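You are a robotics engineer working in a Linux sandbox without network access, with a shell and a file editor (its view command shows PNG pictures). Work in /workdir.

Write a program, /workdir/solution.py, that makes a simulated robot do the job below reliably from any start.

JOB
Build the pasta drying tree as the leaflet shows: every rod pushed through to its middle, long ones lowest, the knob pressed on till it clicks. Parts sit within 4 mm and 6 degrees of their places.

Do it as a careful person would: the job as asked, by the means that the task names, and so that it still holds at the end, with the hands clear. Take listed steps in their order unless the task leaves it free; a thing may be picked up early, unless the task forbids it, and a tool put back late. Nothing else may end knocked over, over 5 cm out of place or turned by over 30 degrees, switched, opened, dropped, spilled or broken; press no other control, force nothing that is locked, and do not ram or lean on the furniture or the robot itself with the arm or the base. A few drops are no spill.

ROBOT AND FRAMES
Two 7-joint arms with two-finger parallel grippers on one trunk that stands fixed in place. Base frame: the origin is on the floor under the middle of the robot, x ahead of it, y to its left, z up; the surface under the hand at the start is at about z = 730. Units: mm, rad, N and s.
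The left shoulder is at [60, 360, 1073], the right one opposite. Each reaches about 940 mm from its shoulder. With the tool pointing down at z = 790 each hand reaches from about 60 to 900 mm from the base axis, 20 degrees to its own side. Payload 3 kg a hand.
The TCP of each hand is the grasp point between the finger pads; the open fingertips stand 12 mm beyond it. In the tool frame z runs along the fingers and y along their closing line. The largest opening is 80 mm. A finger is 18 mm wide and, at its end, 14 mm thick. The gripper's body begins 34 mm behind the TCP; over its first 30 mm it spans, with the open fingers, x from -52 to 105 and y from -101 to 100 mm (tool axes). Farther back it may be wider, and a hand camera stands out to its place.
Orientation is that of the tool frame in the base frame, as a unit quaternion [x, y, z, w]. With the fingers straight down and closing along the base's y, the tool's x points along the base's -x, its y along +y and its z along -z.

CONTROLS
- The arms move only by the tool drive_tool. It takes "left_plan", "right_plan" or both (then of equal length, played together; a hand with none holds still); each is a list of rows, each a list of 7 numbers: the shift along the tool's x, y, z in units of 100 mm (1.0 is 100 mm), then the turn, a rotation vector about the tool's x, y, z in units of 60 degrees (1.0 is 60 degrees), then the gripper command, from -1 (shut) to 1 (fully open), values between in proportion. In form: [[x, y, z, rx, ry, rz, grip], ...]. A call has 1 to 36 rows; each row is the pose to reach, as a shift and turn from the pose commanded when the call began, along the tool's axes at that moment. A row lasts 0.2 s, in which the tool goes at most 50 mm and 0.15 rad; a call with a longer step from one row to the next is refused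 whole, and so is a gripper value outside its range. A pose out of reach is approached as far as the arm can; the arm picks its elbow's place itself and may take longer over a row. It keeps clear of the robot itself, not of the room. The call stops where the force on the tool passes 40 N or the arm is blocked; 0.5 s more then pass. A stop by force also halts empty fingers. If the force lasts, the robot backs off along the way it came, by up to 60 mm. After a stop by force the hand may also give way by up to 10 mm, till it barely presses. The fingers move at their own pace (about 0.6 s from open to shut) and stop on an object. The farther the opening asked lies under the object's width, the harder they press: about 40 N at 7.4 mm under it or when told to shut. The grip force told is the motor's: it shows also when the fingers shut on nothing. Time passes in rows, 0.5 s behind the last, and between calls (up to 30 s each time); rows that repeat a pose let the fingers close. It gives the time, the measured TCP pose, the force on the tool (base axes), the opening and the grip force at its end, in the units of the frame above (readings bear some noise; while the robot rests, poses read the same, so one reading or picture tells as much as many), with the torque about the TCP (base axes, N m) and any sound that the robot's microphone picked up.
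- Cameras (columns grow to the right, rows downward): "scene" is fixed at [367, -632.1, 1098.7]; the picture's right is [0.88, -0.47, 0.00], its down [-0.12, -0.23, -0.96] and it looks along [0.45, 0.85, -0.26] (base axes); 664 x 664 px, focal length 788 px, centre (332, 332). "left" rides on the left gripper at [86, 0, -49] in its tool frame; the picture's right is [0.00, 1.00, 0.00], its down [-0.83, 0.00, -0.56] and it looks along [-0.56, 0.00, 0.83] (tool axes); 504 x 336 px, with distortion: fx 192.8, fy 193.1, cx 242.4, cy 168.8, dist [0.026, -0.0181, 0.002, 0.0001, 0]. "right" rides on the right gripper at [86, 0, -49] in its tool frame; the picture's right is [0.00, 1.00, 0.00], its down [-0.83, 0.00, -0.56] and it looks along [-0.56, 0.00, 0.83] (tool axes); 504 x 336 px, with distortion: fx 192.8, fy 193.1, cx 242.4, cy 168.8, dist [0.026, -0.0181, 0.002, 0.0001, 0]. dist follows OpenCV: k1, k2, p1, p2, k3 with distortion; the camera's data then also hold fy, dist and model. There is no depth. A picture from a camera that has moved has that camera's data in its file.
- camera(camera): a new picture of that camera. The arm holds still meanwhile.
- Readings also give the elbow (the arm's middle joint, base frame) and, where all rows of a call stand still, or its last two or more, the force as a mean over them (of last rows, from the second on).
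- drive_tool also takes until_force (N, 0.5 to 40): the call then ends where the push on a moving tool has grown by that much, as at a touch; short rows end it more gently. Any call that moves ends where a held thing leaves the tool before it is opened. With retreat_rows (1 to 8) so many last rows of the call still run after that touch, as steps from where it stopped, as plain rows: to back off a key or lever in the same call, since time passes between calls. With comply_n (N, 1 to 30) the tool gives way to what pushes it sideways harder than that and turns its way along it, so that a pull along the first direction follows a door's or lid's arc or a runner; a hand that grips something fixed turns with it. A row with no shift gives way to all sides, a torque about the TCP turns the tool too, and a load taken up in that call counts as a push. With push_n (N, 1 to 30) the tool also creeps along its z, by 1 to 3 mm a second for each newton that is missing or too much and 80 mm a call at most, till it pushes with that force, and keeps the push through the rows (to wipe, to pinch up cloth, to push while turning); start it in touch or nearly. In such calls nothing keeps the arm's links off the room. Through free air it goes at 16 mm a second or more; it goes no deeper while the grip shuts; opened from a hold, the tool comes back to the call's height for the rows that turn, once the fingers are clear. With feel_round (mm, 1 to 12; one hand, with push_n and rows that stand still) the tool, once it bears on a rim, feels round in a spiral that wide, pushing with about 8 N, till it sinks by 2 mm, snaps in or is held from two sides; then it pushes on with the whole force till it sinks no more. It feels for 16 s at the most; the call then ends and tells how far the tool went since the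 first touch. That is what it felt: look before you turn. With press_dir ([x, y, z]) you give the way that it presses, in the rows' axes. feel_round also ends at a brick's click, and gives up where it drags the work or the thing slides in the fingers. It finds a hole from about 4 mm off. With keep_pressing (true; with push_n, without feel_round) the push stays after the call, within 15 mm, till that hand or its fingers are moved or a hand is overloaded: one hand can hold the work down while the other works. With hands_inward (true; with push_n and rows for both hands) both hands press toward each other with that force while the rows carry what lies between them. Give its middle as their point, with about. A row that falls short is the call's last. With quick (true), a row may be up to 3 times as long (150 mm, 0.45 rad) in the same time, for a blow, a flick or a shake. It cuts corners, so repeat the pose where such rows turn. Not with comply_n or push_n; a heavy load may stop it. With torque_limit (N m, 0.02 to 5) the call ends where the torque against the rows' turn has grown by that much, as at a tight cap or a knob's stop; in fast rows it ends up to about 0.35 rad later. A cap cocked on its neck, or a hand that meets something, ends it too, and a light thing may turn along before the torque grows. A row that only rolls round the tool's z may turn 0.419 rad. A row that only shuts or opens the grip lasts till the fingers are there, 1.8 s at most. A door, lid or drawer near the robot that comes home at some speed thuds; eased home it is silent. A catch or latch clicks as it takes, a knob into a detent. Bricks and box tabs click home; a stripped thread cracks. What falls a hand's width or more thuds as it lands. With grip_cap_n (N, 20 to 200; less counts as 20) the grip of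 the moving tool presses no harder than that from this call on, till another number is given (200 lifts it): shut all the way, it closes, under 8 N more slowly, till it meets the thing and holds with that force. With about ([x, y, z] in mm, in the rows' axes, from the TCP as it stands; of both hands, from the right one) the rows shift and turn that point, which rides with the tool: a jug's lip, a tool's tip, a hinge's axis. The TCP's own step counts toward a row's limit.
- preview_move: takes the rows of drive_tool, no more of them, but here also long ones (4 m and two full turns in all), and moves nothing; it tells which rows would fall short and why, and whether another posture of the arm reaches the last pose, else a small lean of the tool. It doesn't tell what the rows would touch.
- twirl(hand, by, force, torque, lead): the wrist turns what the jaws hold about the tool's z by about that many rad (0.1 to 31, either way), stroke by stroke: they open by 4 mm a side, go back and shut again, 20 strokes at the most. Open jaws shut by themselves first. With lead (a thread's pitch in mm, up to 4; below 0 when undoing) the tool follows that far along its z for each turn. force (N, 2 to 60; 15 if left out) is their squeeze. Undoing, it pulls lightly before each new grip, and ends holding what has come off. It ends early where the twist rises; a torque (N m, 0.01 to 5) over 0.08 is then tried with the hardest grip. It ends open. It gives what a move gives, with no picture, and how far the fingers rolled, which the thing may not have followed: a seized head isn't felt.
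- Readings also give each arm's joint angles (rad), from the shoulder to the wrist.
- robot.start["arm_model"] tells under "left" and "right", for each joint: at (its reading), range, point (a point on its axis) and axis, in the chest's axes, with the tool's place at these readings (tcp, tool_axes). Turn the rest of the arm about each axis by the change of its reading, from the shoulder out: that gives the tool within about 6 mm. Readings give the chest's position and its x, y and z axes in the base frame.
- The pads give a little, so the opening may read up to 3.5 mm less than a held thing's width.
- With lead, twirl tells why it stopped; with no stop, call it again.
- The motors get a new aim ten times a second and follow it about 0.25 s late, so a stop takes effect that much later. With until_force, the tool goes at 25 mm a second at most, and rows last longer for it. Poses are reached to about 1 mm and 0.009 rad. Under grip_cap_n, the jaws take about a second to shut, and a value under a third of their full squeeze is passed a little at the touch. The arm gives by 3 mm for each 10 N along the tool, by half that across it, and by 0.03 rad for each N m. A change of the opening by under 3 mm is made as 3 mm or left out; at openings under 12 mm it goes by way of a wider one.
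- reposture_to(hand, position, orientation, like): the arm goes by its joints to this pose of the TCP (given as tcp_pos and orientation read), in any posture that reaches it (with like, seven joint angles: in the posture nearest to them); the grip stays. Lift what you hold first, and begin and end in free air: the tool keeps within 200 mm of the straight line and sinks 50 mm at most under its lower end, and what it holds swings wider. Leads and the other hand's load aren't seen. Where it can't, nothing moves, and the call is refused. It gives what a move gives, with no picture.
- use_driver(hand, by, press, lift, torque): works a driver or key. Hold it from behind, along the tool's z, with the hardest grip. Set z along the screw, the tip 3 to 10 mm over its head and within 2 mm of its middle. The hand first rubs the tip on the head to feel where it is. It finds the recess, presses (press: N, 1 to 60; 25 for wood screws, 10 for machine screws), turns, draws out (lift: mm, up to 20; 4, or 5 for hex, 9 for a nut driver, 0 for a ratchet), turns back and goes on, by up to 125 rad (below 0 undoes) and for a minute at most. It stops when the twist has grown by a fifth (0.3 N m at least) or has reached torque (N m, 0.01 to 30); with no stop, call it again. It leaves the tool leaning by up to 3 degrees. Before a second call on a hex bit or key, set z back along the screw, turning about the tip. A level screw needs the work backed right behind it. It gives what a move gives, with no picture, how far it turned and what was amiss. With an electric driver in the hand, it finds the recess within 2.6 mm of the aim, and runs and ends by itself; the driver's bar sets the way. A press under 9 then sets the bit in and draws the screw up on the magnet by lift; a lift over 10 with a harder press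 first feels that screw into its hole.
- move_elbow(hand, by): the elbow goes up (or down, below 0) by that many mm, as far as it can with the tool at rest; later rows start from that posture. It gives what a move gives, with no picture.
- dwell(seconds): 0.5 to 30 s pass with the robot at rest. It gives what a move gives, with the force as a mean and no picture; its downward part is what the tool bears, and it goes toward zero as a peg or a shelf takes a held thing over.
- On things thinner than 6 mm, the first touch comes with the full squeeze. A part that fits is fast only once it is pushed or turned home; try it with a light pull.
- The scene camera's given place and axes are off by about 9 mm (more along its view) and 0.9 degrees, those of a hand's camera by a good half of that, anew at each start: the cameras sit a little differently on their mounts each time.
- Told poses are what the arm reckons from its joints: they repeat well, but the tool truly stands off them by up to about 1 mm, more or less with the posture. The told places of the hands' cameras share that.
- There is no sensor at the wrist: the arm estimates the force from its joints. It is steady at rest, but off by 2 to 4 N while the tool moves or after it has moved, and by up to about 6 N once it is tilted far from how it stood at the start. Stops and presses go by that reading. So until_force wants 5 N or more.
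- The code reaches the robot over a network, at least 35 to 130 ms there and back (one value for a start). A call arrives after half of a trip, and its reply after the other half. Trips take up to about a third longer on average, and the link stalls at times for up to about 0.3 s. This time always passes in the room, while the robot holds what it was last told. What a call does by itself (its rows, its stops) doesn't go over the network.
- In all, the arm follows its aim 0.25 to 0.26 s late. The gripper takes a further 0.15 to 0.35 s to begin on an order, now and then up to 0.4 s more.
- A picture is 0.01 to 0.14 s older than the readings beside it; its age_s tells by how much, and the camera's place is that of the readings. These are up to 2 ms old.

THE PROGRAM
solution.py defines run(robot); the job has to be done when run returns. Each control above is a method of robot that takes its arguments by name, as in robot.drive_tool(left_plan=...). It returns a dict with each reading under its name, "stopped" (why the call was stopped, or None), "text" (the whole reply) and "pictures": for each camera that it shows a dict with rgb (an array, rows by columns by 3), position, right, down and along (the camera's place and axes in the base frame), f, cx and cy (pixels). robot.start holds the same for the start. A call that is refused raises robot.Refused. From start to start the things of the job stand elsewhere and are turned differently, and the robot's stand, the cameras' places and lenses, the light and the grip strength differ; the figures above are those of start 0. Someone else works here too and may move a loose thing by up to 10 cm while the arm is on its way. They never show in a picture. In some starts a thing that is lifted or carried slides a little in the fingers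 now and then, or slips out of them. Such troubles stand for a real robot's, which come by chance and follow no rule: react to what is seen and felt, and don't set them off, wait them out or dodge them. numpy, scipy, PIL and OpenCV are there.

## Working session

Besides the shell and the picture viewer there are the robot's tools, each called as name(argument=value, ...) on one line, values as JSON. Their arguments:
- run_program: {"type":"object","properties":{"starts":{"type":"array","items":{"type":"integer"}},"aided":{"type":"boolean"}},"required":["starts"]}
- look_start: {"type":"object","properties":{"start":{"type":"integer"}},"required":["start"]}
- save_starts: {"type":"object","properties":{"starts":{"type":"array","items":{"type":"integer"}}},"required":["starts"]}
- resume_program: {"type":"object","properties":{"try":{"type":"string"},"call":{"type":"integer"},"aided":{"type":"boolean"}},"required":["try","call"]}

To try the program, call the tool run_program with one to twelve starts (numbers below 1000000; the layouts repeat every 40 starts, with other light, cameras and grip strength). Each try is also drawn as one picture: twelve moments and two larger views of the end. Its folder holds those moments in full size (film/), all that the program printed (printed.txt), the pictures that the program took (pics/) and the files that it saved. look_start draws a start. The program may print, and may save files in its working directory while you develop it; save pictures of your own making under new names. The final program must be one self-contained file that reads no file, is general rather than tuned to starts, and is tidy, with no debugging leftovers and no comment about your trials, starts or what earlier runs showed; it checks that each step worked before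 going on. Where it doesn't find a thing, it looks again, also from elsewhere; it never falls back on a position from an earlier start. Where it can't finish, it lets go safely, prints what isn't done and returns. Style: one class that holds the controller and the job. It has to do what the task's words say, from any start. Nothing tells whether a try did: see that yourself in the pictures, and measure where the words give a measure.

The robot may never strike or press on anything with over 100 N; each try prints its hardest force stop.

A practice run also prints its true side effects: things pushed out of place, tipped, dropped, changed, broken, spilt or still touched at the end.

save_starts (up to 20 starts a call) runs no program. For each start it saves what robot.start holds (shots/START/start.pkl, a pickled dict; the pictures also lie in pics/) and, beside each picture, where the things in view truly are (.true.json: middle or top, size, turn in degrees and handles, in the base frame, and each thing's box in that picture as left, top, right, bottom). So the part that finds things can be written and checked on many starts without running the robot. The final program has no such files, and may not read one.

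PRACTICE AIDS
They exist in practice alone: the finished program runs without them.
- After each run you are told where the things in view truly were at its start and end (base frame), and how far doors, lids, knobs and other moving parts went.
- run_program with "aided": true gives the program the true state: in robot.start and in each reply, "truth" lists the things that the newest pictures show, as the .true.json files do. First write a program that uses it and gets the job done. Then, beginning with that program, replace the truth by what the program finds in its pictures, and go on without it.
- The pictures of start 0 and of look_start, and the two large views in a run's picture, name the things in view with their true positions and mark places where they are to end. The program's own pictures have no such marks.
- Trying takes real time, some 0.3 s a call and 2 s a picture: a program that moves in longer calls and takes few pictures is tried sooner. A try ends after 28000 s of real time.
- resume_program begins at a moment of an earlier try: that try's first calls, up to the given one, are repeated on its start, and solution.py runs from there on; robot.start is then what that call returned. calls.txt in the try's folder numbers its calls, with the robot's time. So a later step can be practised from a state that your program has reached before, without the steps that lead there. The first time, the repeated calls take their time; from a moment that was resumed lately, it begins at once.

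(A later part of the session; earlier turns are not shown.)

run_program(starts=[320,321,322,323,324,325,326,327,328,329], aided=false)

```text
start 320: the program ran to its end; ended at 705 s after 604 calls; force stops 0; side effects: none; picture: runs/046_start320/film.png
truly, at the start (base frame, mm): marble foot middle [757.0, 196.0, 757.0], turned -87.0 degrees; drying tree post middle [933.0, 276.0, 746.0], turned 157.0 degrees; long drying rod middle [772.0, -78.0, 759.0], turned 3.0 degrees; long drying rod middle [766.0, 42.0, 759.0], turned 3.0 degrees; medium drying rod middle [777.0, -158.0, 759.0], turned 3.0 degrees; medium drying rod middle [770.0, -38.0, 759.0], turned 3.0 degrees; short drying rod middle [768.0, 2.0, 759.0], turned 3.0 degrees; short drying rod middle [775.0, -118.0, 759.0], turned 3.0 degrees; top knob middle [692.0, 377.0, 757.0], turned 6.0 degrees; black work board middle [758.0, 186.0, 746.0], turned -87.0 degrees
truly, at the end (base frame, mm): marble foot middle [757.0, 196.0, 757.0], turned -87.0 degrees; drying tree post middle [758.0, 196.0, 871.0], turned 93.0 degrees; long drying rod middle [757.0, 197.0, 873.0], turned 3.0 degrees; long drying rod middle [758.0, 197.0, 851.0], turned 93.0 degrees; medium drying rod middle [758.0, 197.0, 895.0], turned 93.0 degrees; medium drying rod middle [757.0, 196.0, 917.0], turned 3.0 degrees; short drying rod middle [758.0, 197.0, 961.0], turned 3.0 degrees; short drying rod middle [757.0, 197.0, 939.0], turned 93.0 degrees; top knob middle [758.0, 196.0, 1003.0], turned 131.0 degrees
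Setback: the post part has turned too far in the fingers; looking again.
Setback: the post part has been moved; looking again.
Setback: the post part has been moved; looking again.
The drying tree is built.

start 321: the program ran to its end; ended at 470 s after 495 calls; force stops 0; side effects: none; picture: runs/046_start321/film.png
truly, at the start (base frame, mm): marble foot middle [751.0, 194.0, 757.0], turned -88.0 degrees; drying tree post middle [778.0, 489.0, 758.0], turned -139.0 degrees; long drying rod middle [760.0, -80.0, 759.0], turned 2.0 degrees; long drying rod middle [756.0, 40.0, 759.0], turned 2.0 degrees; medium drying rod middle [763.0, -160.0, 759.0], turned 2.0 degrees; medium drying rod middle [759.0, -40.0, 759.0], turned 2.0 degrees; short drying rod middle [758.0, 0.0, 759.0], turned 2.0 degrees; short drying rod middle [761.0, -120.0, 759.0], turned 2.0 degrees; top knob middle [673.0, 510.0, 757.0], turned -43.0 degrees; black work board middle [752.0, 184.0, 746.0], turned -88.0 degrees
truly, at the end (base frame, mm): marble foot middle [751.0, 195.0, 757.0], turned -88.0 degrees; drying tree post middle [751.0, 195.0, 871.0], turned 92.0 degrees; long drying rod middle [751.0, 194.0, 851.0], turned 92.0 degrees; long drying rod middle [751.0, 195.0, 873.0], turned 2.0 degrees; medium drying rod middle [751.0, 195.0, 895.0], turned 92.0 degrees; medium drying rod middle [751.0, 195.0, 917.0], turned 2.0 degrees; short drying rod middle [752.0, 194.0, 939.0], turned 92.0 degrees; short drying rod middle [751.0, 195.0, 961.0], turned 2.0 degrees; top knob middle [751.0, 195.0, 1003.0], turned 104.0 degrees
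The drying tree is built.

start 322: the program ran to its end; ended at 492 s after 495 calls; force stops 0; side effects: none; picture: runs/046_start322/film.png
truly, at the start (base frame, mm): marble foot middle [789.0, 137.0, 757.0], turned -89.0 degrees; drying tree post middle [813.0, 480.0, 758.0], turned -97.0 degrees; long drying rod middle [795.0, -138.0, 759.0], turned 1.0 degrees; long drying rod middle [792.0, -18.0, 759.0], turned 1.0 degrees; medium drying rod middle [796.0, -218.0, 759.0], turned 1.0 degrees; medium drying rod middle [794.0, -98.0, 759.0], turned 1.0 degrees; short drying rod middle [793.0, -58.0, 759.0], turned 1.0 degrees; short drying rod middle [795.0, -178.0, 759.0], turned 1.0 degrees; top knob middle [750.0, 310.0, 757.0], turned -33.0 degrees; black work board middle [789.0, 127.0, 746.0], turned -89.0 degrees
truly, at the end (base frame, mm): marble foot middle [789.0, 137.0, 757.0], turned -89.0 degrees; drying tree post middle [789.0, 138.0, 871.0], turned 91.0 degrees; long drying rod middle [789.0, 138.0, 873.0], turned 1.0 degrees; long drying rod middle [789.0, 137.0, 851.0], turned 91.0 degrees; medium drying rod middle [789.0, 137.0, 895.0], turned 91.0 degrees; medium drying rod middle [789.0, 137.0, 917.0], turned 1.0 degrees; short drying rod middle [790.0, 138.0, 961.0], turned 1.0 degrees; short drying rod middle [789.0, 137.0, 939.0], turned 91.0 degrees; top knob middle [789.0, 138.0, 1003.0], turned 100.0 degrees
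The drying tree is built.

start 323: the program ran to its end; ended at 760 s after 670 calls; force stops 0; side effects: none; picture: runs/046_start323/film.png
truly, at the start (base frame, mm): marble foot middle [729.0, 59.0, 757.0], turned -84.0 degrees; drying tree post middle [826.0, 179.0, 865.0], turned -99.0 degrees; long drying rod middle [760.0, -215.0, 759.0], turned 6.0 degrees; long drying rod middle [746.0, -95.0, 759.0], turned 6.0 degrees; medium drying rod middle [768.0, -294.0, 759.0], turned 6.0 degrees; medium drying rod middle [755.0, -175.0, 759.0], turned 6.0 degrees; short drying rod middle [751.0, -135.0, 759.0], turned 6.0 degrees; short drying rod middle [764.0, -254.0, 759.0], turned 6.0 degrees; top knob middle [621.0, 65.0, 757.0], turned -25.0 degrees; black work board middle [730.0, 49.0, 746.0], turned -84.0 degrees
truly, at the end (base frame, mm): marble foot middle [729.0, 59.0, 757.0], turned -84.0 degrees; drying tree post middle [729.0, 59.0, 871.0], turned -83.0 degrees; long drying rod middle [729.0, 59.0, 873.0], turned 7.0 degrees; long drying rod middle [729.0, 58.0, 851.0], turned 97.0 degrees; medium drying rod middle [728.0, 58.0, 895.0], turned 97.0 degrees; medium drying rod middle [729.0, 58.0, 917.0], turned 7.0 degrees; short drying rod middle [729.0, 58.0, 961.0], turned 7.0 degrees; short drying rod middle [728.0, 58.0, 939.0], turned 97.0 degrees; top knob middle [729.0, 59.0, 1003.0], turned 179.0 degrees
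Setback: the knob part has been moved; looking again.
Setback: the post or the part for it is not where it should be; looking again.
Setback: the post or the part for it is not where it should be; looking again.
The drying tree is built.

start 324: the program ran to its end; ended at 541 s after 488 calls; force stops 0; side effects: none; picture: runs/046_start324/film.png
truly, at the start (base frame, mm): marble foot middle [750.0, 80.0, 757.0], turned -89.0 degrees; drying tree post middle [877.0, 205.0, 758.0], turned 4.0 degrees; long drying rod middle [757.0, -195.0, 759.0], turned 1.0 degrees; long drying rod middle [754.0, -75.0, 759.0], turned 1.0 degrees; medium drying rod middle [758.0, -275.0, 759.0], turned 1.0 degrees; medium drying rod middle [756.0, -155.0, 759.0], turned 1.0 degrees; short drying rod middle [755.0, -115.0, 759.0], turned 1.0 degrees; short drying rod middle [758.0, -235.0, 759.0], turned 1.0 degrees; top knob middle [648.0, 244.0, 757.0], turned -83.0 degrees; black work board middle [751.0, 70.0, 746.0], turned -89.0 degrees
truly, at the end (base frame, mm): marble foot middle [750.0, 80.0, 757.0], turned -89.0 degrees; drying tree post middle [750.0, 79.0, 871.0], turned 91.0 degrees; long drying rod middle [750.0, 79.0, 873.0], turned 2.0 degrees; long drying rod middle [750.0, 79.0, 851.0], turned 92.0 degrees; medium drying rod middle [750.0, 79.0, 895.0], turned 92.0 degrees; medium drying rod middle [751.0, 79.0, 917.0], turned 2.0 degrees; short drying rod middle [750.0, 79.0, 939.0], turned 91.0 degrees; short drying rod middle [750.0, 80.0, 961.0], turned 1.0 degrees; top knob middle [750.0, 79.0, 1003.0], turned 103.0 degrees
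The drying tree is built.

start 325: the program ran to its end; ended at 527 s after 519 calls; force stops 0; side effects: none; picture: runs/046_start325/film.png
truly, at the start (base frame, mm): marble foot middle [753.0, 45.0, 757.0], turned -90.0 degrees; drying tree post middle [854.0, 268.0, 758.0], turned -175.0 degrees; long drying rod middle [755.0, -230.0, 759.0], turned 0.0 degrees; long drying rod middle [754.0, -110.0, 759.0], turned 0.0 degrees; medium drying rod middle [755.0, -310.0, 759.0], turned 0.0 degrees; medium drying rod middle [754.0, -190.0, 759.0], turned 0.0 degrees; short drying rod middle [754.0, -150.0, 759.0], turned 0.0 degrees; short drying rod middle [755.0, -270.0, 759.0], turned 0.0 degrees; top knob middle [701.0, 280.0, 757.0], turned -70.0 degrees; black work board middle [753.0, 35.0, 746.0], turned -90.0 degrees
truly, at the end (base frame, mm): marble foot middle [753.0, 45.0, 757.0], turned -90.0 degrees; drying tree post middle [753.0, 45.0, 871.0], turned 90.0 degrees; long drying rod middle [753.0, 44.0, 851.0], turned 90.0 degrees; long drying rod middle [753.0, 45.0, 873.0], turned 1.0 degrees; medium drying rod middle [754.0, 45.0, 917.0], turned 0.0 degrees; medium drying rod middle [753.0, 46.0, 895.0], turned 91.0 degrees; short drying rod middle [754.0, 45.0, 961.0], turned 0.0 degrees; short drying rod middle [753.0, 45.0, 939.0], turned 90.0 degrees; top knob middle [753.0, 45.0, 1003.0], turned 102.0 degrees
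Setback: the right arm stopped on its way: stopped (right hand): the held thing left the tool; the commanded pose is now the measured one; looking again.
The drying tree is built.

start 326: the program ran to its end; ended at 488 s after 477 calls; force stops 0; side effects: none; picture: runs/046_start326/film.png
truly, at the start (base frame, mm): marble foot middle [760.0, 140.0, 757.0], turned -87.0 degrees; drying tree post middle [791.0, 429.0, 758.0], turned 102.0 degrees; long drying rod middle [772.0, -135.0, 759.0], turned 3.0 degrees; long drying rod middle [767.0, -15.0, 759.0], turned 3.0 degrees; medium drying rod middle [776.0, -215.0, 759.0], turned 3.0 degrees; medium drying rod middle [770.0, -95.0, 759.0], turned 3.0 degrees; short drying rod middle [769.0, -55.0, 759.0], turned 3.0 degrees; short drying rod middle [774.0, -175.0, 759.0], turned 3.0 degrees; top knob middle [679.0, 441.0, 757.0], turned -91.0 degrees; black work board middle [760.0, 130.0, 746.0], turned -87.0 degrees
truly, at the end (base frame, mm): marble foot middle [760.0, 140.0, 757.0], turned -87.0 degrees; drying tree post middle [760.0, 140.0, 871.0], turned 93.0 degrees; long drying rod middle [759.0, 140.0, 873.0], turned 3.0 degrees; long drying rod middle [759.0, 139.0, 851.0], turned 93.0 degrees; medium drying rod middle [759.0, 139.0, 895.0], turned 93.0 degrees; medium drying rod middle [760.0, 139.0, 917.0], turned 3.0 degrees; short drying rod middle [759.0, 139.0, 961.0], turned 3.0 degrees; short drying rod middle [759.0, 139.0, 939.0], turned 93.0 degrees; top knob middle [760.0, 140.0, 1003.0], turned 84.0 degrees
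The drying tree is built.

start 327: the program ran to its end; ended at 497 s after 484 calls; force stops 0; side effects: none; picture: runs/046_start327/film.png
truly, at the start (base frame, mm): marble foot middle [708.0, 108.0, 757.0], turned -89.0 degrees; drying tree post middle [772.0, 244.0, 758.0], turned 102.0 degrees; long drying rod middle [714.0, -167.0, 759.0], turned 1.0 degrees; long drying rod middle [711.0, -47.0, 759.0], turned 1.0 degrees; medium drying rod middle [716.0, -247.0, 759.0], turned 1.0 degrees; medium drying rod middle [713.0, -127.0, 759.0], turned 1.0 degrees; short drying rod middle [712.0, -87.0, 759.0], turned 1.0 degrees; short drying rod middle [715.0, -207.0, 759.0], turned 1.0 degrees; top knob middle [596.0, 297.0, 757.0], turned 145.0 degrees; black work board middle [708.0, 98.0, 746.0], turned -89.0 degrees
truly, at the end (base frame, mm): marble foot middle [708.0, 108.0, 757.0], turned -89.0 degrees; drying tree post middle [708.0, 108.0, 871.0], turned 91.0 degrees; long drying rod middle [707.0, 107.0, 873.0], turned 1.0 degrees; long drying rod middle [709.0, 108.0, 851.0], turned 91.0 degrees; medium drying rod middle [708.0, 108.0, 895.0], turned 91.0 degrees; medium drying rod middle [708.0, 108.0, 917.0], turned 1.0 degrees; short drying rod middle [707.0, 108.0, 939.0], turned 91.0 degrees; short drying rod middle [707.0, 107.0, 961.0], turned 1.0 degrees; top knob middle [708.0, 108.0, 1003.0], turned 101.0 degrees
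The drying tree is built.

start 328: the program ran to its end; ended at 517 s after 481 calls; force stops 0; side effects: none; picture: runs/046_start328/film.png
truly, at the start (base frame, mm): marble foot middle [720.0, 132.0, 757.0], turned -93.0 degrees; drying tree post middle [836.0, 174.0, 758.0], turned 171.0 degrees; long drying rod middle [706.0, -143.0, 759.0], turned -3.0 degrees; long drying rod middle [712.0, -23.0, 759.0], turned -3.0 degrees; medium drying rod middle [702.0, -223.0, 759.0], turned -3.0 degrees; medium drying rod middle [708.0, -103.0, 759.0], turned -3.0 degrees; short drying rod middle [710.0, -63.0, 759.0], turned -3.0 degrees; short drying rod middle [704.0, -183.0, 759.0], turned -3.0 degrees; top knob middle [662.0, 429.0, 757.0], turned -105.0 degrees; black work board middle [720.0, 122.0, 746.0], turned -93.0 degrees
truly, at the end (base frame, mm): marble foot middle [720.0, 132.0, 757.0], turned -93.0 degrees; drying tree post middle [720.0, 132.0, 871.0], turned 87.0 degrees; long drying rod middle [720.0, 132.0, 873.0], turned -3.0 degrees; long drying rod middle [720.0, 132.0, 851.0], turned 87.0 degrees; medium drying rod middle [720.0, 132.0, 895.0], turned 87.0 degrees; medium drying rod middle [719.0, 132.0, 917.0], turned -3.0 degrees; short drying rod middle [720.0, 132.0, 961.0], turned -3.0 degrees; short drying rod middle [720.0, 132.0, 939.0], turned 87.0 degrees; top knob middle [720.0, 132.0, 1003.0], turned 69.0 degrees
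The drying tree is built.

start 329: the program ran to its end; ended at 568 s after 515 calls; force stops 0; side effects: none; picture: runs/046_start329/film.png
truly, at the start (base frame, mm): marble foot middle [726.0, 43.0, 757.0], turned -89.0 degrees; drying tree post middle [851.0, 229.0, 758.0], turned 164.0 degrees; long drying rod middle [729.0, -232.0, 759.0], turned 1.0 degrees; long drying rod middle [728.0, -112.0, 759.0], turned 1.0 degrees; medium drying rod middle [730.0, -312.0, 759.0], turned 1.0 degrees; medium drying rod middle [729.0, -192.0, 759.0], turned 1.0 degrees; short drying rod middle [728.0, -152.0, 759.0], turned 1.0 degrees; short drying rod middle [730.0, -272.0, 759.0], turned 1.0 degrees; top knob middle [632.0, 303.0, 757.0], turned -142.0 degrees; black work board middle [726.0, 33.0, 746.0], turned -89.0 degrees
truly, at the end (base frame, mm): marble foot middle [726.0, 43.0, 757.0], turned -89.0 degrees; drying tree post middle [726.0, 43.0, 871.0], turned 91.0 degrees; long drying rod middle [726.0, 43.0, 873.0], turned 1.0 degrees; long drying rod middle [726.0, 43.0, 851.0], turned 91.0 degrees; medium drying rod middle [726.0, 43.0, 895.0], turned 91.0 degrees; medium drying rod middle [725.0, 43.0, 917.0], turned 1.0 degrees; short drying rod middle [725.0, 45.0, 939.0], turned 91.0 degrees; short drying rod middle [727.0, 43.0, 961.0], turned 1.0 degrees; top knob middle [726.0, 43.0, 1003.0], turned 72.0 degrees
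Setback: the green part did not come up; looking again.
The drying tree is built.
```

View /workdir/runs/046_start323/film.png

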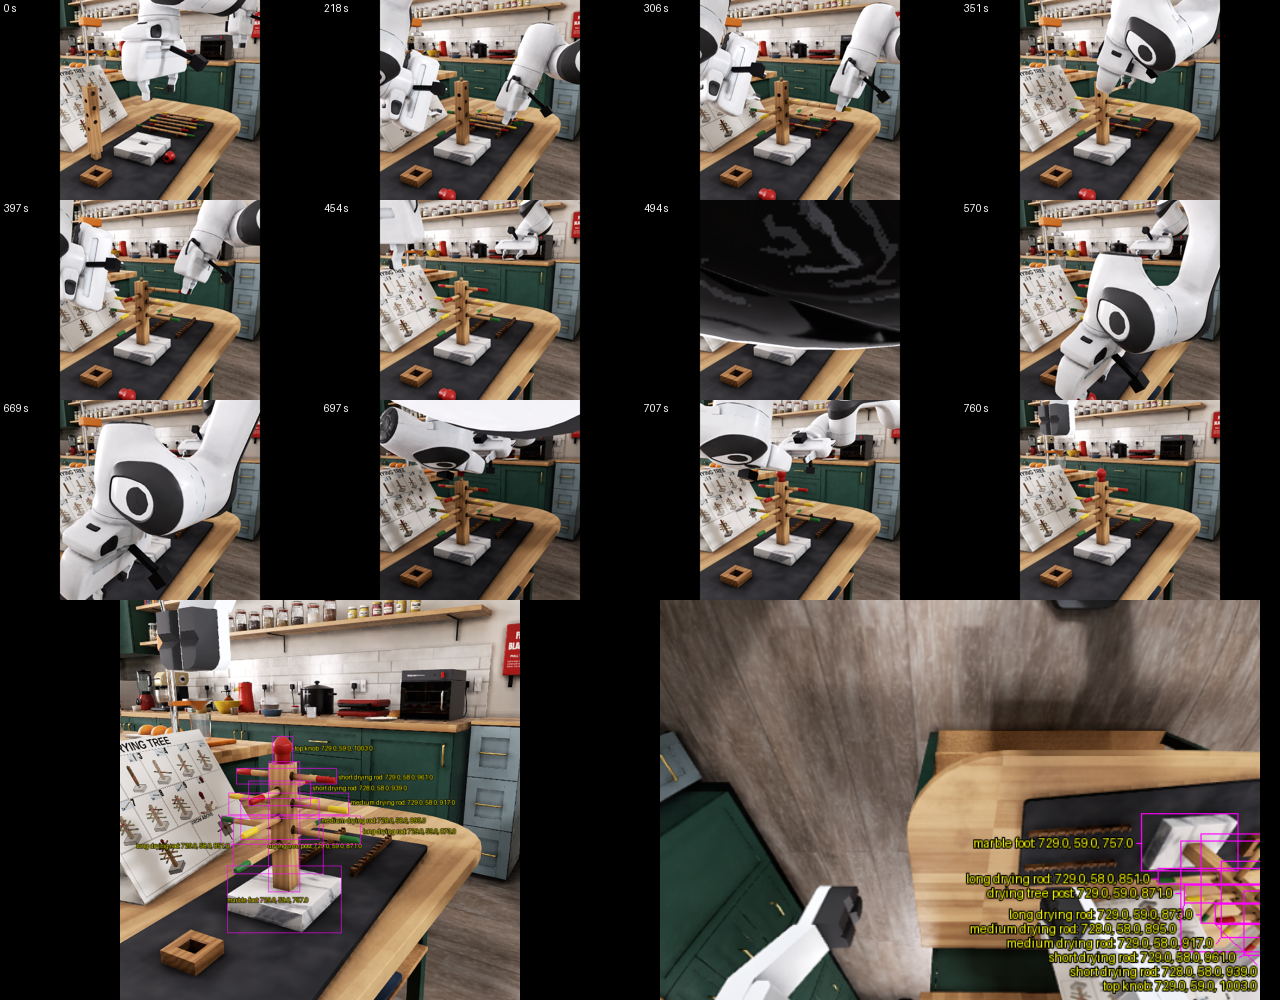

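```bash
cd /workdir/runs; ls 046_start323; ls 046_start323/pics | wc -l; head -5 046_start323/calls.txt | cut -c1-200; grep -n -i "snap" 046_*/calls.txt | head -3 | cut -c1-200
```

```text
calls.txt
film
film.png
pics
printed.txt
solution.py
688
1 2.0 s reposture_to
2 4.7 s reposture_to
3 4.8 s camera
4 7.9 s reposture_to
5 10.6 s reposture_to
```

```bash
cd /workdir/runs/046_start323; awk '$2>395' calls.txt | awk '{printf "%s:%s:%s ", $1,$2,substr($4,1,3)}' | fold -w 220; echo; ls pics | tail -n 170 | grep png | tr '\n' ' ' | fold -w 220; cat pics/$(ls pics | grep json | tail -1); cat ../../dev/mont.py
```

```text
411:396.6:dri 412:396.8:cam 413:396.8:cam 414:396.8:cam 415:399.2:dri 416:399.2:cam 417:399.3:cam 418:399.3:cam 419:401.5:dri 420:401.5:cam 421:401.6:cam 422:401.6:cam 423:403.3:dri 424:405.1:dri 425:405.1:cam 426:405.2:
cam 427:405.2:cam 428:407.7:dri 429:410.2:rep 430:411.9:rep 431:411.9:cam 432:412.0:cam 433:412.0:cam 434:413.4:dri 435:414.7:dri 436:416.5:dri 437:417.4:dri 438:419.0:dri 439:420.7:dri 440:423.9:rep 441:425.9:rep 442:42
8.4:rep 443:428.4:cam 444:430.5:rep 445:432.6:rep 446:434.7:rep 447:434.8:cam 448:437.8:rep 449:440.4:rep 450:440.5:cam 451:443.1:rep 452:445.5:rep 453:445.6:cam 454:448.1:rep 455:448.2:cam 456:450.6:rep 457:452.6:rep 45
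8:454.2:rep 459:454.3:cam 460:454.3:cam 461:465.3:dri 462:468.0:rep 463:468.0:cam 464:468.1:cam 465:468.1:cam 466:470.7:dri 467:470.8:cam 468:470.8:cam 469:470.9:cam 470:473.4:dri 471:475.3:dri 472:476.8:dri 473:478.9:re
p 474:480.3:rep 475:481.9:rep 476:483.0:rep 477:485.2:rep 478:487.3:rep 479:487.3:cam 480:489.7:rep 481:491.9:rep 482:491.9:cam 483:492.0:cam 484:492.0:cam 485:494.3:dri 486:494.4:cam 487:494.4:cam 488:494.5:cam 489:496.
6:dri 490:496.6:cam 491:496.7:cam 492:496.8:cam 493:499.2:dri 494:500.1:dri 495:501.5:dri 496:503.3:dri 497:504.2:dri 498:506.2:rep 499:508.1:rep 500:509.9:rep 501:511.7:rep 502:515.2:dri 503:516.5:dri 504:518.3:dri 505:
519.3:dri 506:521.6:rep 507:523.2:rep 508:525.2:rep 509:527.1:rep 510:530.8:rep 511:530.8:cam 512:533.8:rep 513:533.9:cam 514:536.9:rep 515:538.6:rep 516:538.7:cam 517:541.1:rep 518:543.5:rep 519:543.5:cam 520:546.1:rep 
521:546.2:cam 522:548.8:rep 523:550.9:rep 524:552.5:rep 525:552.5:cam 526:552.6:cam 527:562.7:dri 528:564.4:rep 529:566.6:rep 530:566.6:cam 531:566.7:cam 532:566.8:cam 533:569.3:dri 534:569.4:cam 535:569.4:cam 536:569.5:
cam 537:572.0:dri 538:573.3:dri 539:574.9:dri 540:577.1:rep 541:579.2:rep 542:580.8:rep 543:583.0:rep 544:584.9:rep 545:584.9:cam 546:586.7:rep 547:589.5:rep 548:589.6:cam 549:589.6:cam 550:589.7:cam 551:591.9:dri 552:59
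1.9:cam 553:592.0:cam 554:592.0:cam 555:594.0:dri 556:594.0:cam 557:594.1:cam 558:594.1:cam 559:596.3:dri 560:597.2:dri 561:598.4:dri 562:600.1:dri 563:601.1:dri 564:603.6:rep 565:605.2:rep 566:607.6:rep 567:611.1:dri 56
8:612.5:dri 569:614.2:dri 570:615.2:dri 571:617.4:rep 572:619.7:rep 573:621.7:rep 574:623.6:rep 575:626.4:rep 576:626.5:cam 577:629.7:rep 578:632.8:rep 579:632.9:cam 580:635.9:rep 581:638.7:rep 582:638.8:cam 583:641.3:re
p 584:644.2:rep 585:644.2:cam 586:647.8:rep 587:647.8:cam 588:650.2:rep 589:652.2:rep 590:653.6:rep 591:653.6:cam 592:653.7:cam 593:664.9:dri 594:666.8:rep 595:668.6:rep 596:668.8:cam 597:668.8:cam 598:668.8:cam 599:671.
4:dri 600:671.4:cam 601:671.5:cam 602:671.5:cam 603:674.0:dri 604:675.9:dri 605:677.4:dri 606:679.8:rep 607:681.3:rep 608:682.6:rep 609:684.0:rep 610:686.1:rep 611:687.9:rep 612:688.0:cam 613:691.0:rep 614:692.6:rep 615:
692.6:cam 616:692.9:cam 617:693.0:cam 618:695.1:dri 619:695.2:cam 620:695.2:cam 621:695.3:cam 622:696.5:dri 623:696.5:cam 624:696.6:cam 625:696.6:cam 626:697.8:dri 627:697.9:cam 628:697.9:cam 629:698.0:cam 630:699.3:dri 
631:699.4:cam 632:699.4:cam 633:699.5:cam 634:700.6:dri 635:701.3:dri 636:702.3:dri 637:703.0:dri 638:704.8:dri 639:706.5:dri 640:706.6:cam 641:706.6:cam 642:706.7:cam 643:708.7:rep 644:710.6:rep 645:712.2:rep 646:714.3:
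rep 647:716.2:rep 648:718.3:rep 649:719.9:rep 650:720.0:cam 651:723.5:rep 652:726.3:rep 653:726.4:cam 654:729.2:rep 655:731.8:rep 656:731.9:cam 657:734.4:rep 658:736.5:rep 659:736.6:cam 660:738.5:rep 661:740.0:rep 662:74
0.0:cam 663:742.4:rep 664:744.5:rep 665:746.1:rep 666:746.1:cam 667:746.2:cam 668:756.2:rep 669:757.9:rep 670:759.6:rep 
459_left.png 464_left.png 467_left.png 470_right.png 472_right.png 476_right.png 477_scene.png 480_left.png 481_right.png 482_scene.png 484_left.png 485_right.png 486_scene.png 496_right.png 499_left.png 500_right.png 50
1_scene.png 503_left.png 504_right.png 505_scene.png 507_left.png 508_right.png 509_scene.png 529_left.png 531_left.png 534_left.png 537_right.png 539_right.png 544_right.png 545_scene.png 549_left.png 550_right.png 551_
scene.png 553_left.png 554_right.png 555_scene.png 564_right.png 567_left.png 568_right.png 569_scene.png 571_left.png 572_right.png 573_scene.png 575_left.png 576_right.png 577_scene.png 596_left.png 599_left.png 602_le
ft.png 605_right.png 607_right.png 611_right.png 612_scene.png 616_left.png 617_right.png 618_scene.png 620_left.png 621_right.png 622_scene.png 632_right.png 635_left.png 636_right.png 637_scene.png 639_left.png 640_rig
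ht.png 641_scene.png 643_left.png 644_right.png 645_scene.png 647_left.png 648_right.png 649_scene.png 651_left.png 652_right.png 653_scene.png 660_left.png 661_right.png 662_scene.png 670_left.png 673_left.png 676_left.
png 679_right.png 682_right.png 687_right.png 688_scene.png {"position": [315.1, 569.9, 1095.8], "right": [-0.8309, -0.5564, 0.0], "down": [-0.1466, 0.2189, -0.9647], "along": [0.5368, -0.8015, -0.2635], "f": 700.3, "cx": 332.0, "cy": 332.0, "age_s": 0.107}import sys,glob,os
from PIL import Image, ImageDraw
def mont(files,out,cols=4,w=504):
    ims=[Image.open(f).convert('RGB') for f in files]
    h=max(int(i.height*w/i.width) for i in ims if i.width!=i.height) if any(i.width!=i.height for i in ims) else w
    rows=(len(ims)+cols-1)//cols
    W=Image.new('RGB',(cols*w,rows*h))
    for k,(i,f) in enumerate(zip(ims,files)):
        s=min(w/i.width,h/i.height)
        i=i.resize((int(i.width*s),int(i.height*s)),Image.BICUBIC)
        ImageDraw.Draw(i).text((3,3),os.path.basename(f),fill=(255,255,0))
        W.paste(i,((k%cols)*w,(k//cols)*h))
    W.save(out)
if __name__=='__main__':
    mont(sys.argv[4:],sys.argv[1],int(sys.argv[2]),int(sys.argv[3]))
```

```bash
cd /workdir/runs/046_start323/pics; python3 ../../../dev/mont.py /workdir/dev/v/m.png 3 504 499_left.png 500_right.png 501_scene.png 503_left.png 504_right.png 505_scene.png 507_left.png 508_right.png 509_scene.png 575_left.png 576_right.png 577_scene.png 651_left.png 652_right.png 653_scene.png
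```

```text
(no output)
```

View /workdir/dev/v/m.png

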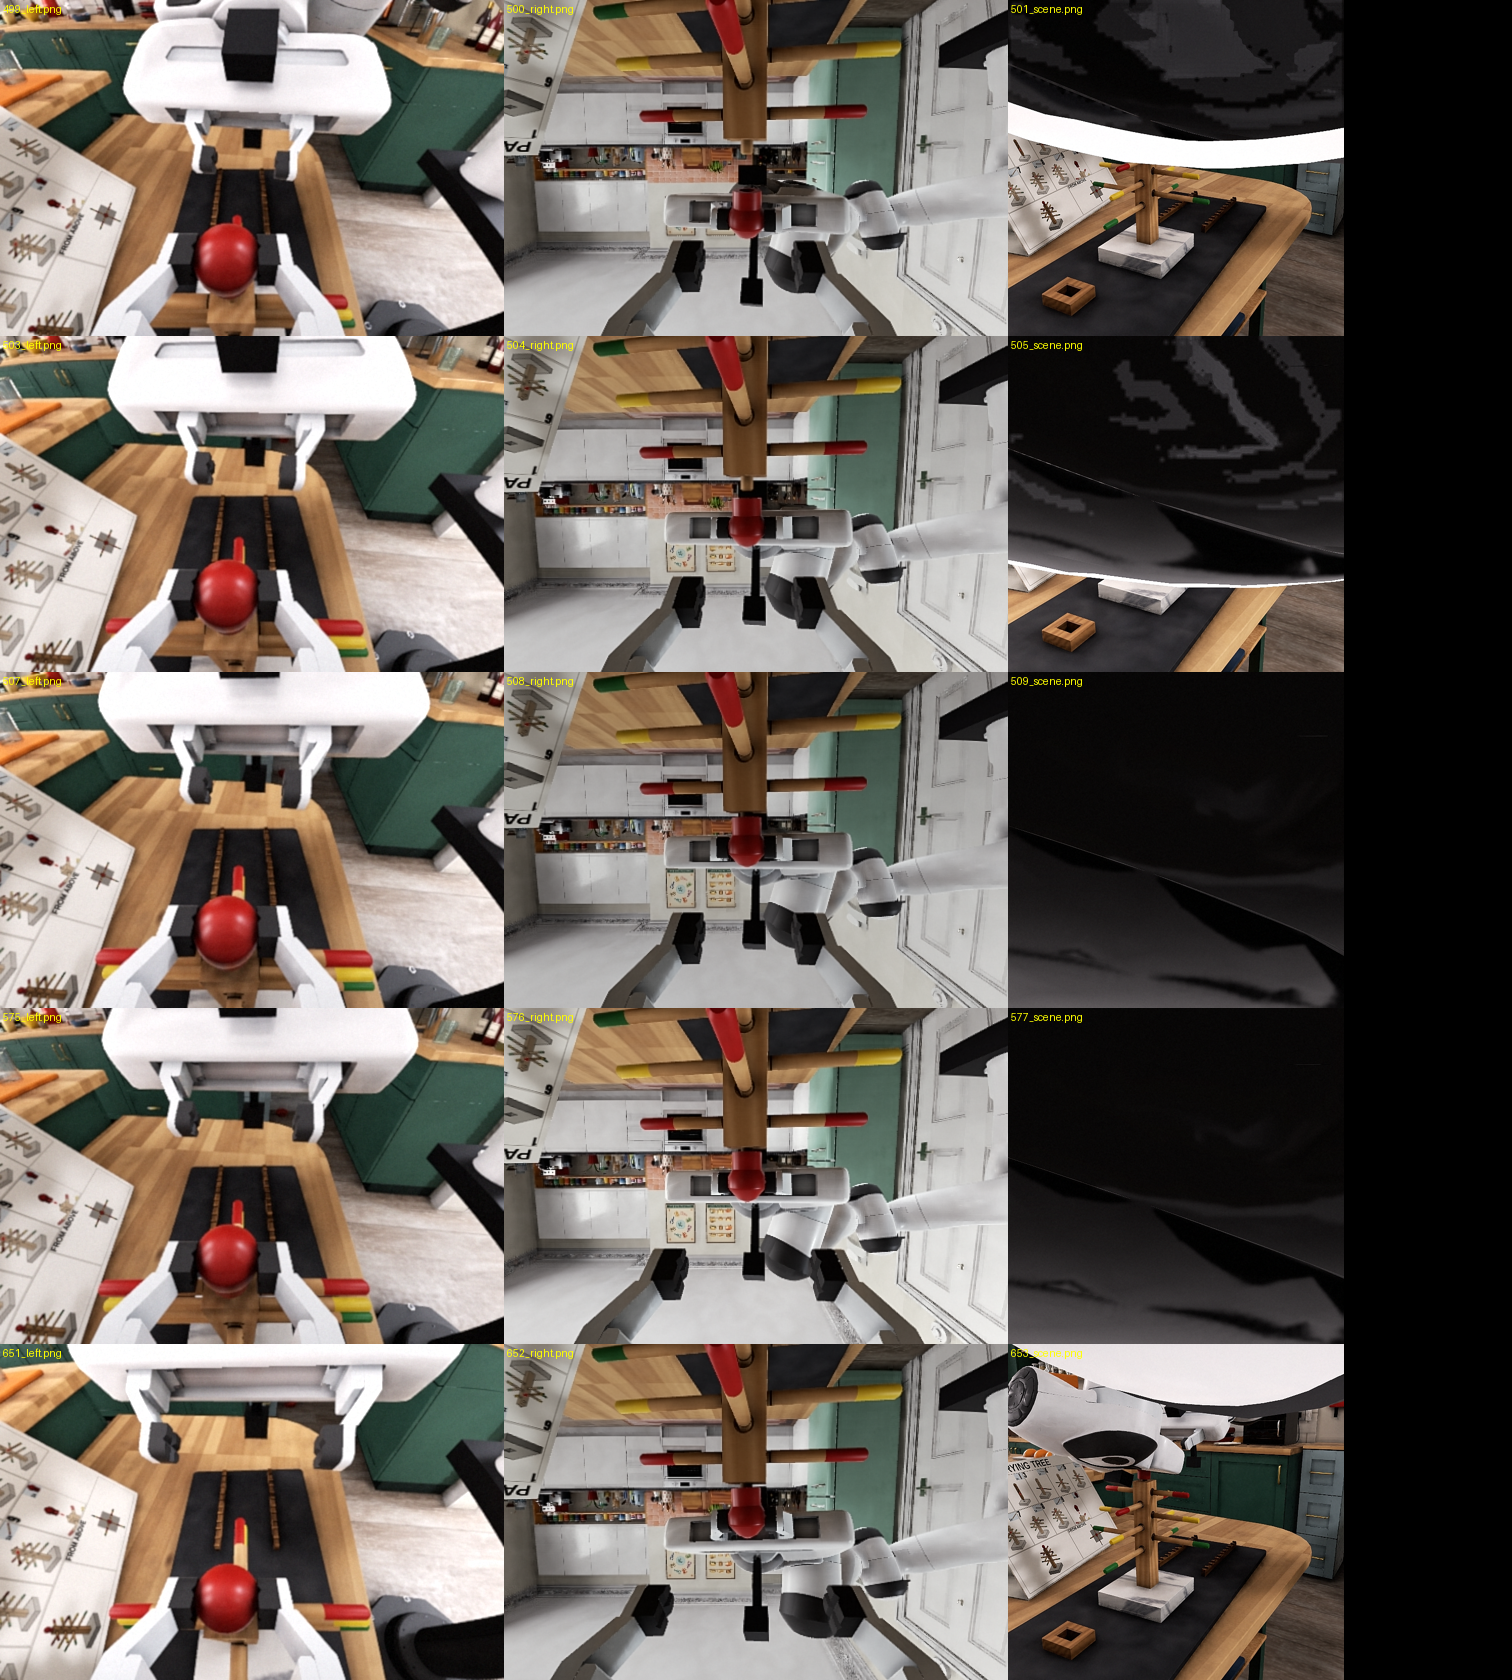

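```bash
cd /workdir/runs/046_start320; awk '$2<300' calls.txt | awk '{printf "%s:%d:%s ", $1,$2,substr($4,1,1)}' | fold -w 220; echo; ls pics | grep png | head -90 | tr '\n' ' ' | fold -w 220
```

```text
1:4:r 2:4:c 3:7:r 4:10:r 5:10:c 6:12:r 7:14:r 8:16:r 9:16:c 10:19:r 11:22:r 12:22:c 13:26:r 14:26:c 15:28:r 16:31:r 17:31:c 18:31:c 19:64:d 20:66:r 21:69:r 22:72:r 23:72:c 24:72:c 25:72:c 26:76:d 27:76:c 28:76:c 29:76:c 
30:80:d 31:81:d 32:83:d 33:83:c 34:83:c 35:83:c 36:88:r 37:90:r 38:91:r 39:93:r 40:94:r 41:94:c 42:94:c 43:94:c 44:98:d 45:99:d 46:101:d 47:102:d 48:103:d 49:103:c 50:103:c 51:103:c 52:108:r 53:110:r 54:113:d 55:115:d 56
:116:d 57:117:d 58:119:r 59:121:r 60:123:r 61:125:r 62:127:r 63:128:r 64:128:c 65:131:r 66:134:r 67:134:c 68:137:r 69:140:r 70:140:c 71:143:r 72:145:r 73:145:c 74:149:r 75:149:c 76:151:r 77:151:c 78:151:c 79:163:d 80:166
:r 81:166:c 82:166:c 83:166:c 84:170:d 85:170:c 86:170:c 87:170:c 88:172:d 89:173:d 90:175:d 91:176:d 92:177:d 93:179:d 94:181:r 95:183:r 96:185:r 97:187:r 98:190:r 99:191:r 100:191:c 101:195:r 102:197:r 103:197:c 104:20
0:r 105:203:r 106:203:c 107:206:r 108:209:r 109:209:c 110:212:r 111:212:c 112:215:r 113:217:r 114:217:c 115:217:c 116:231:d 117:233:r 118:233:c 119:234:c 120:234:c 121:237:d 122:237:c 123:237:c 124:237:c 125:239:d 126:24
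0:d 127:242:d 128:243:d 129:244:d 130:246:d 131:248:r 132:249:r 133:252:r 134:255:r 135:257:r 136:257:c 137:260:r 138:262:r 139:265:r 140:265:c 141:269:r 142:272:r 143:272:c 144:275:r 145:277:r 146:277:c 147:281:r 148:28
1:c 149:284:r 150:286:r 151:286:c 152:286:c 
000_left.png 000_right.png 000_scene.png 002_left.png 006_left.png 011_left.png 015_right.png 018_right.png 022_right.png 023_scene.png 030_left.png 031_right.png 032_scene.png 034_left.png 035_right.png 036_scene.png 04
1_left.png 042_right.png 043_scene.png 050_left.png 051_right.png 052_scene.png 059_left.png 060_right.png 061_scene.png 077_left.png 081_left.png 085_left.png 088_right.png 091_right.png 093_right.png 094_scene.png 098_
left.png 099_right.png 100_scene.png 102_left.png 103_right.png 104_scene.png 119_left.png 122_left.png 126_left.png 129_right.png 132_right.png 135_right.png 136_scene.png 140_left.png 141_right.png 142_scene.png 144_le
ft.png 145_right.png 146_scene.png 159_left.png 163_left.png 167_left.png 170_right.png 172_right.png 176_right.png 177_scene.png 181_left.png 182_right.png 183_scene.png 185_left.png 186_right.png 187_scene.png 191_left
.png 192_right.png 193_scene.png 199_left.png 200_right.png 201_scene.png 203_left.png 204_right.png 205_scene.png 207_left.png 208_right.png 209_scene.png 211_left.png 212_right.png 213_scene.png 216_left.png 217_right.
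png 218_scene.png 221_right.png 222_left.png 223_scene.png 225_right.png 226_left.png 227_scene.png 231_left.png 232_right.png 
```

```bash
cd /workdir/runs/046_start320/pics; python3 ../../../dev/mont.py /workdir/dev/v/m.png 4 440 034_left.png 036_scene.png 041_left.png 043_scene.png 050_left.png 051_right.png 052_scene.png 061_scene.png 098_left.png 100_scene.png 102_left.png 104_scene.png 140_left.png 142_scene.png 144_left.png 146_scene.png 181_left.png 183_scene.png 185_left.png 187_scene.png
```

```text
(no output)
```

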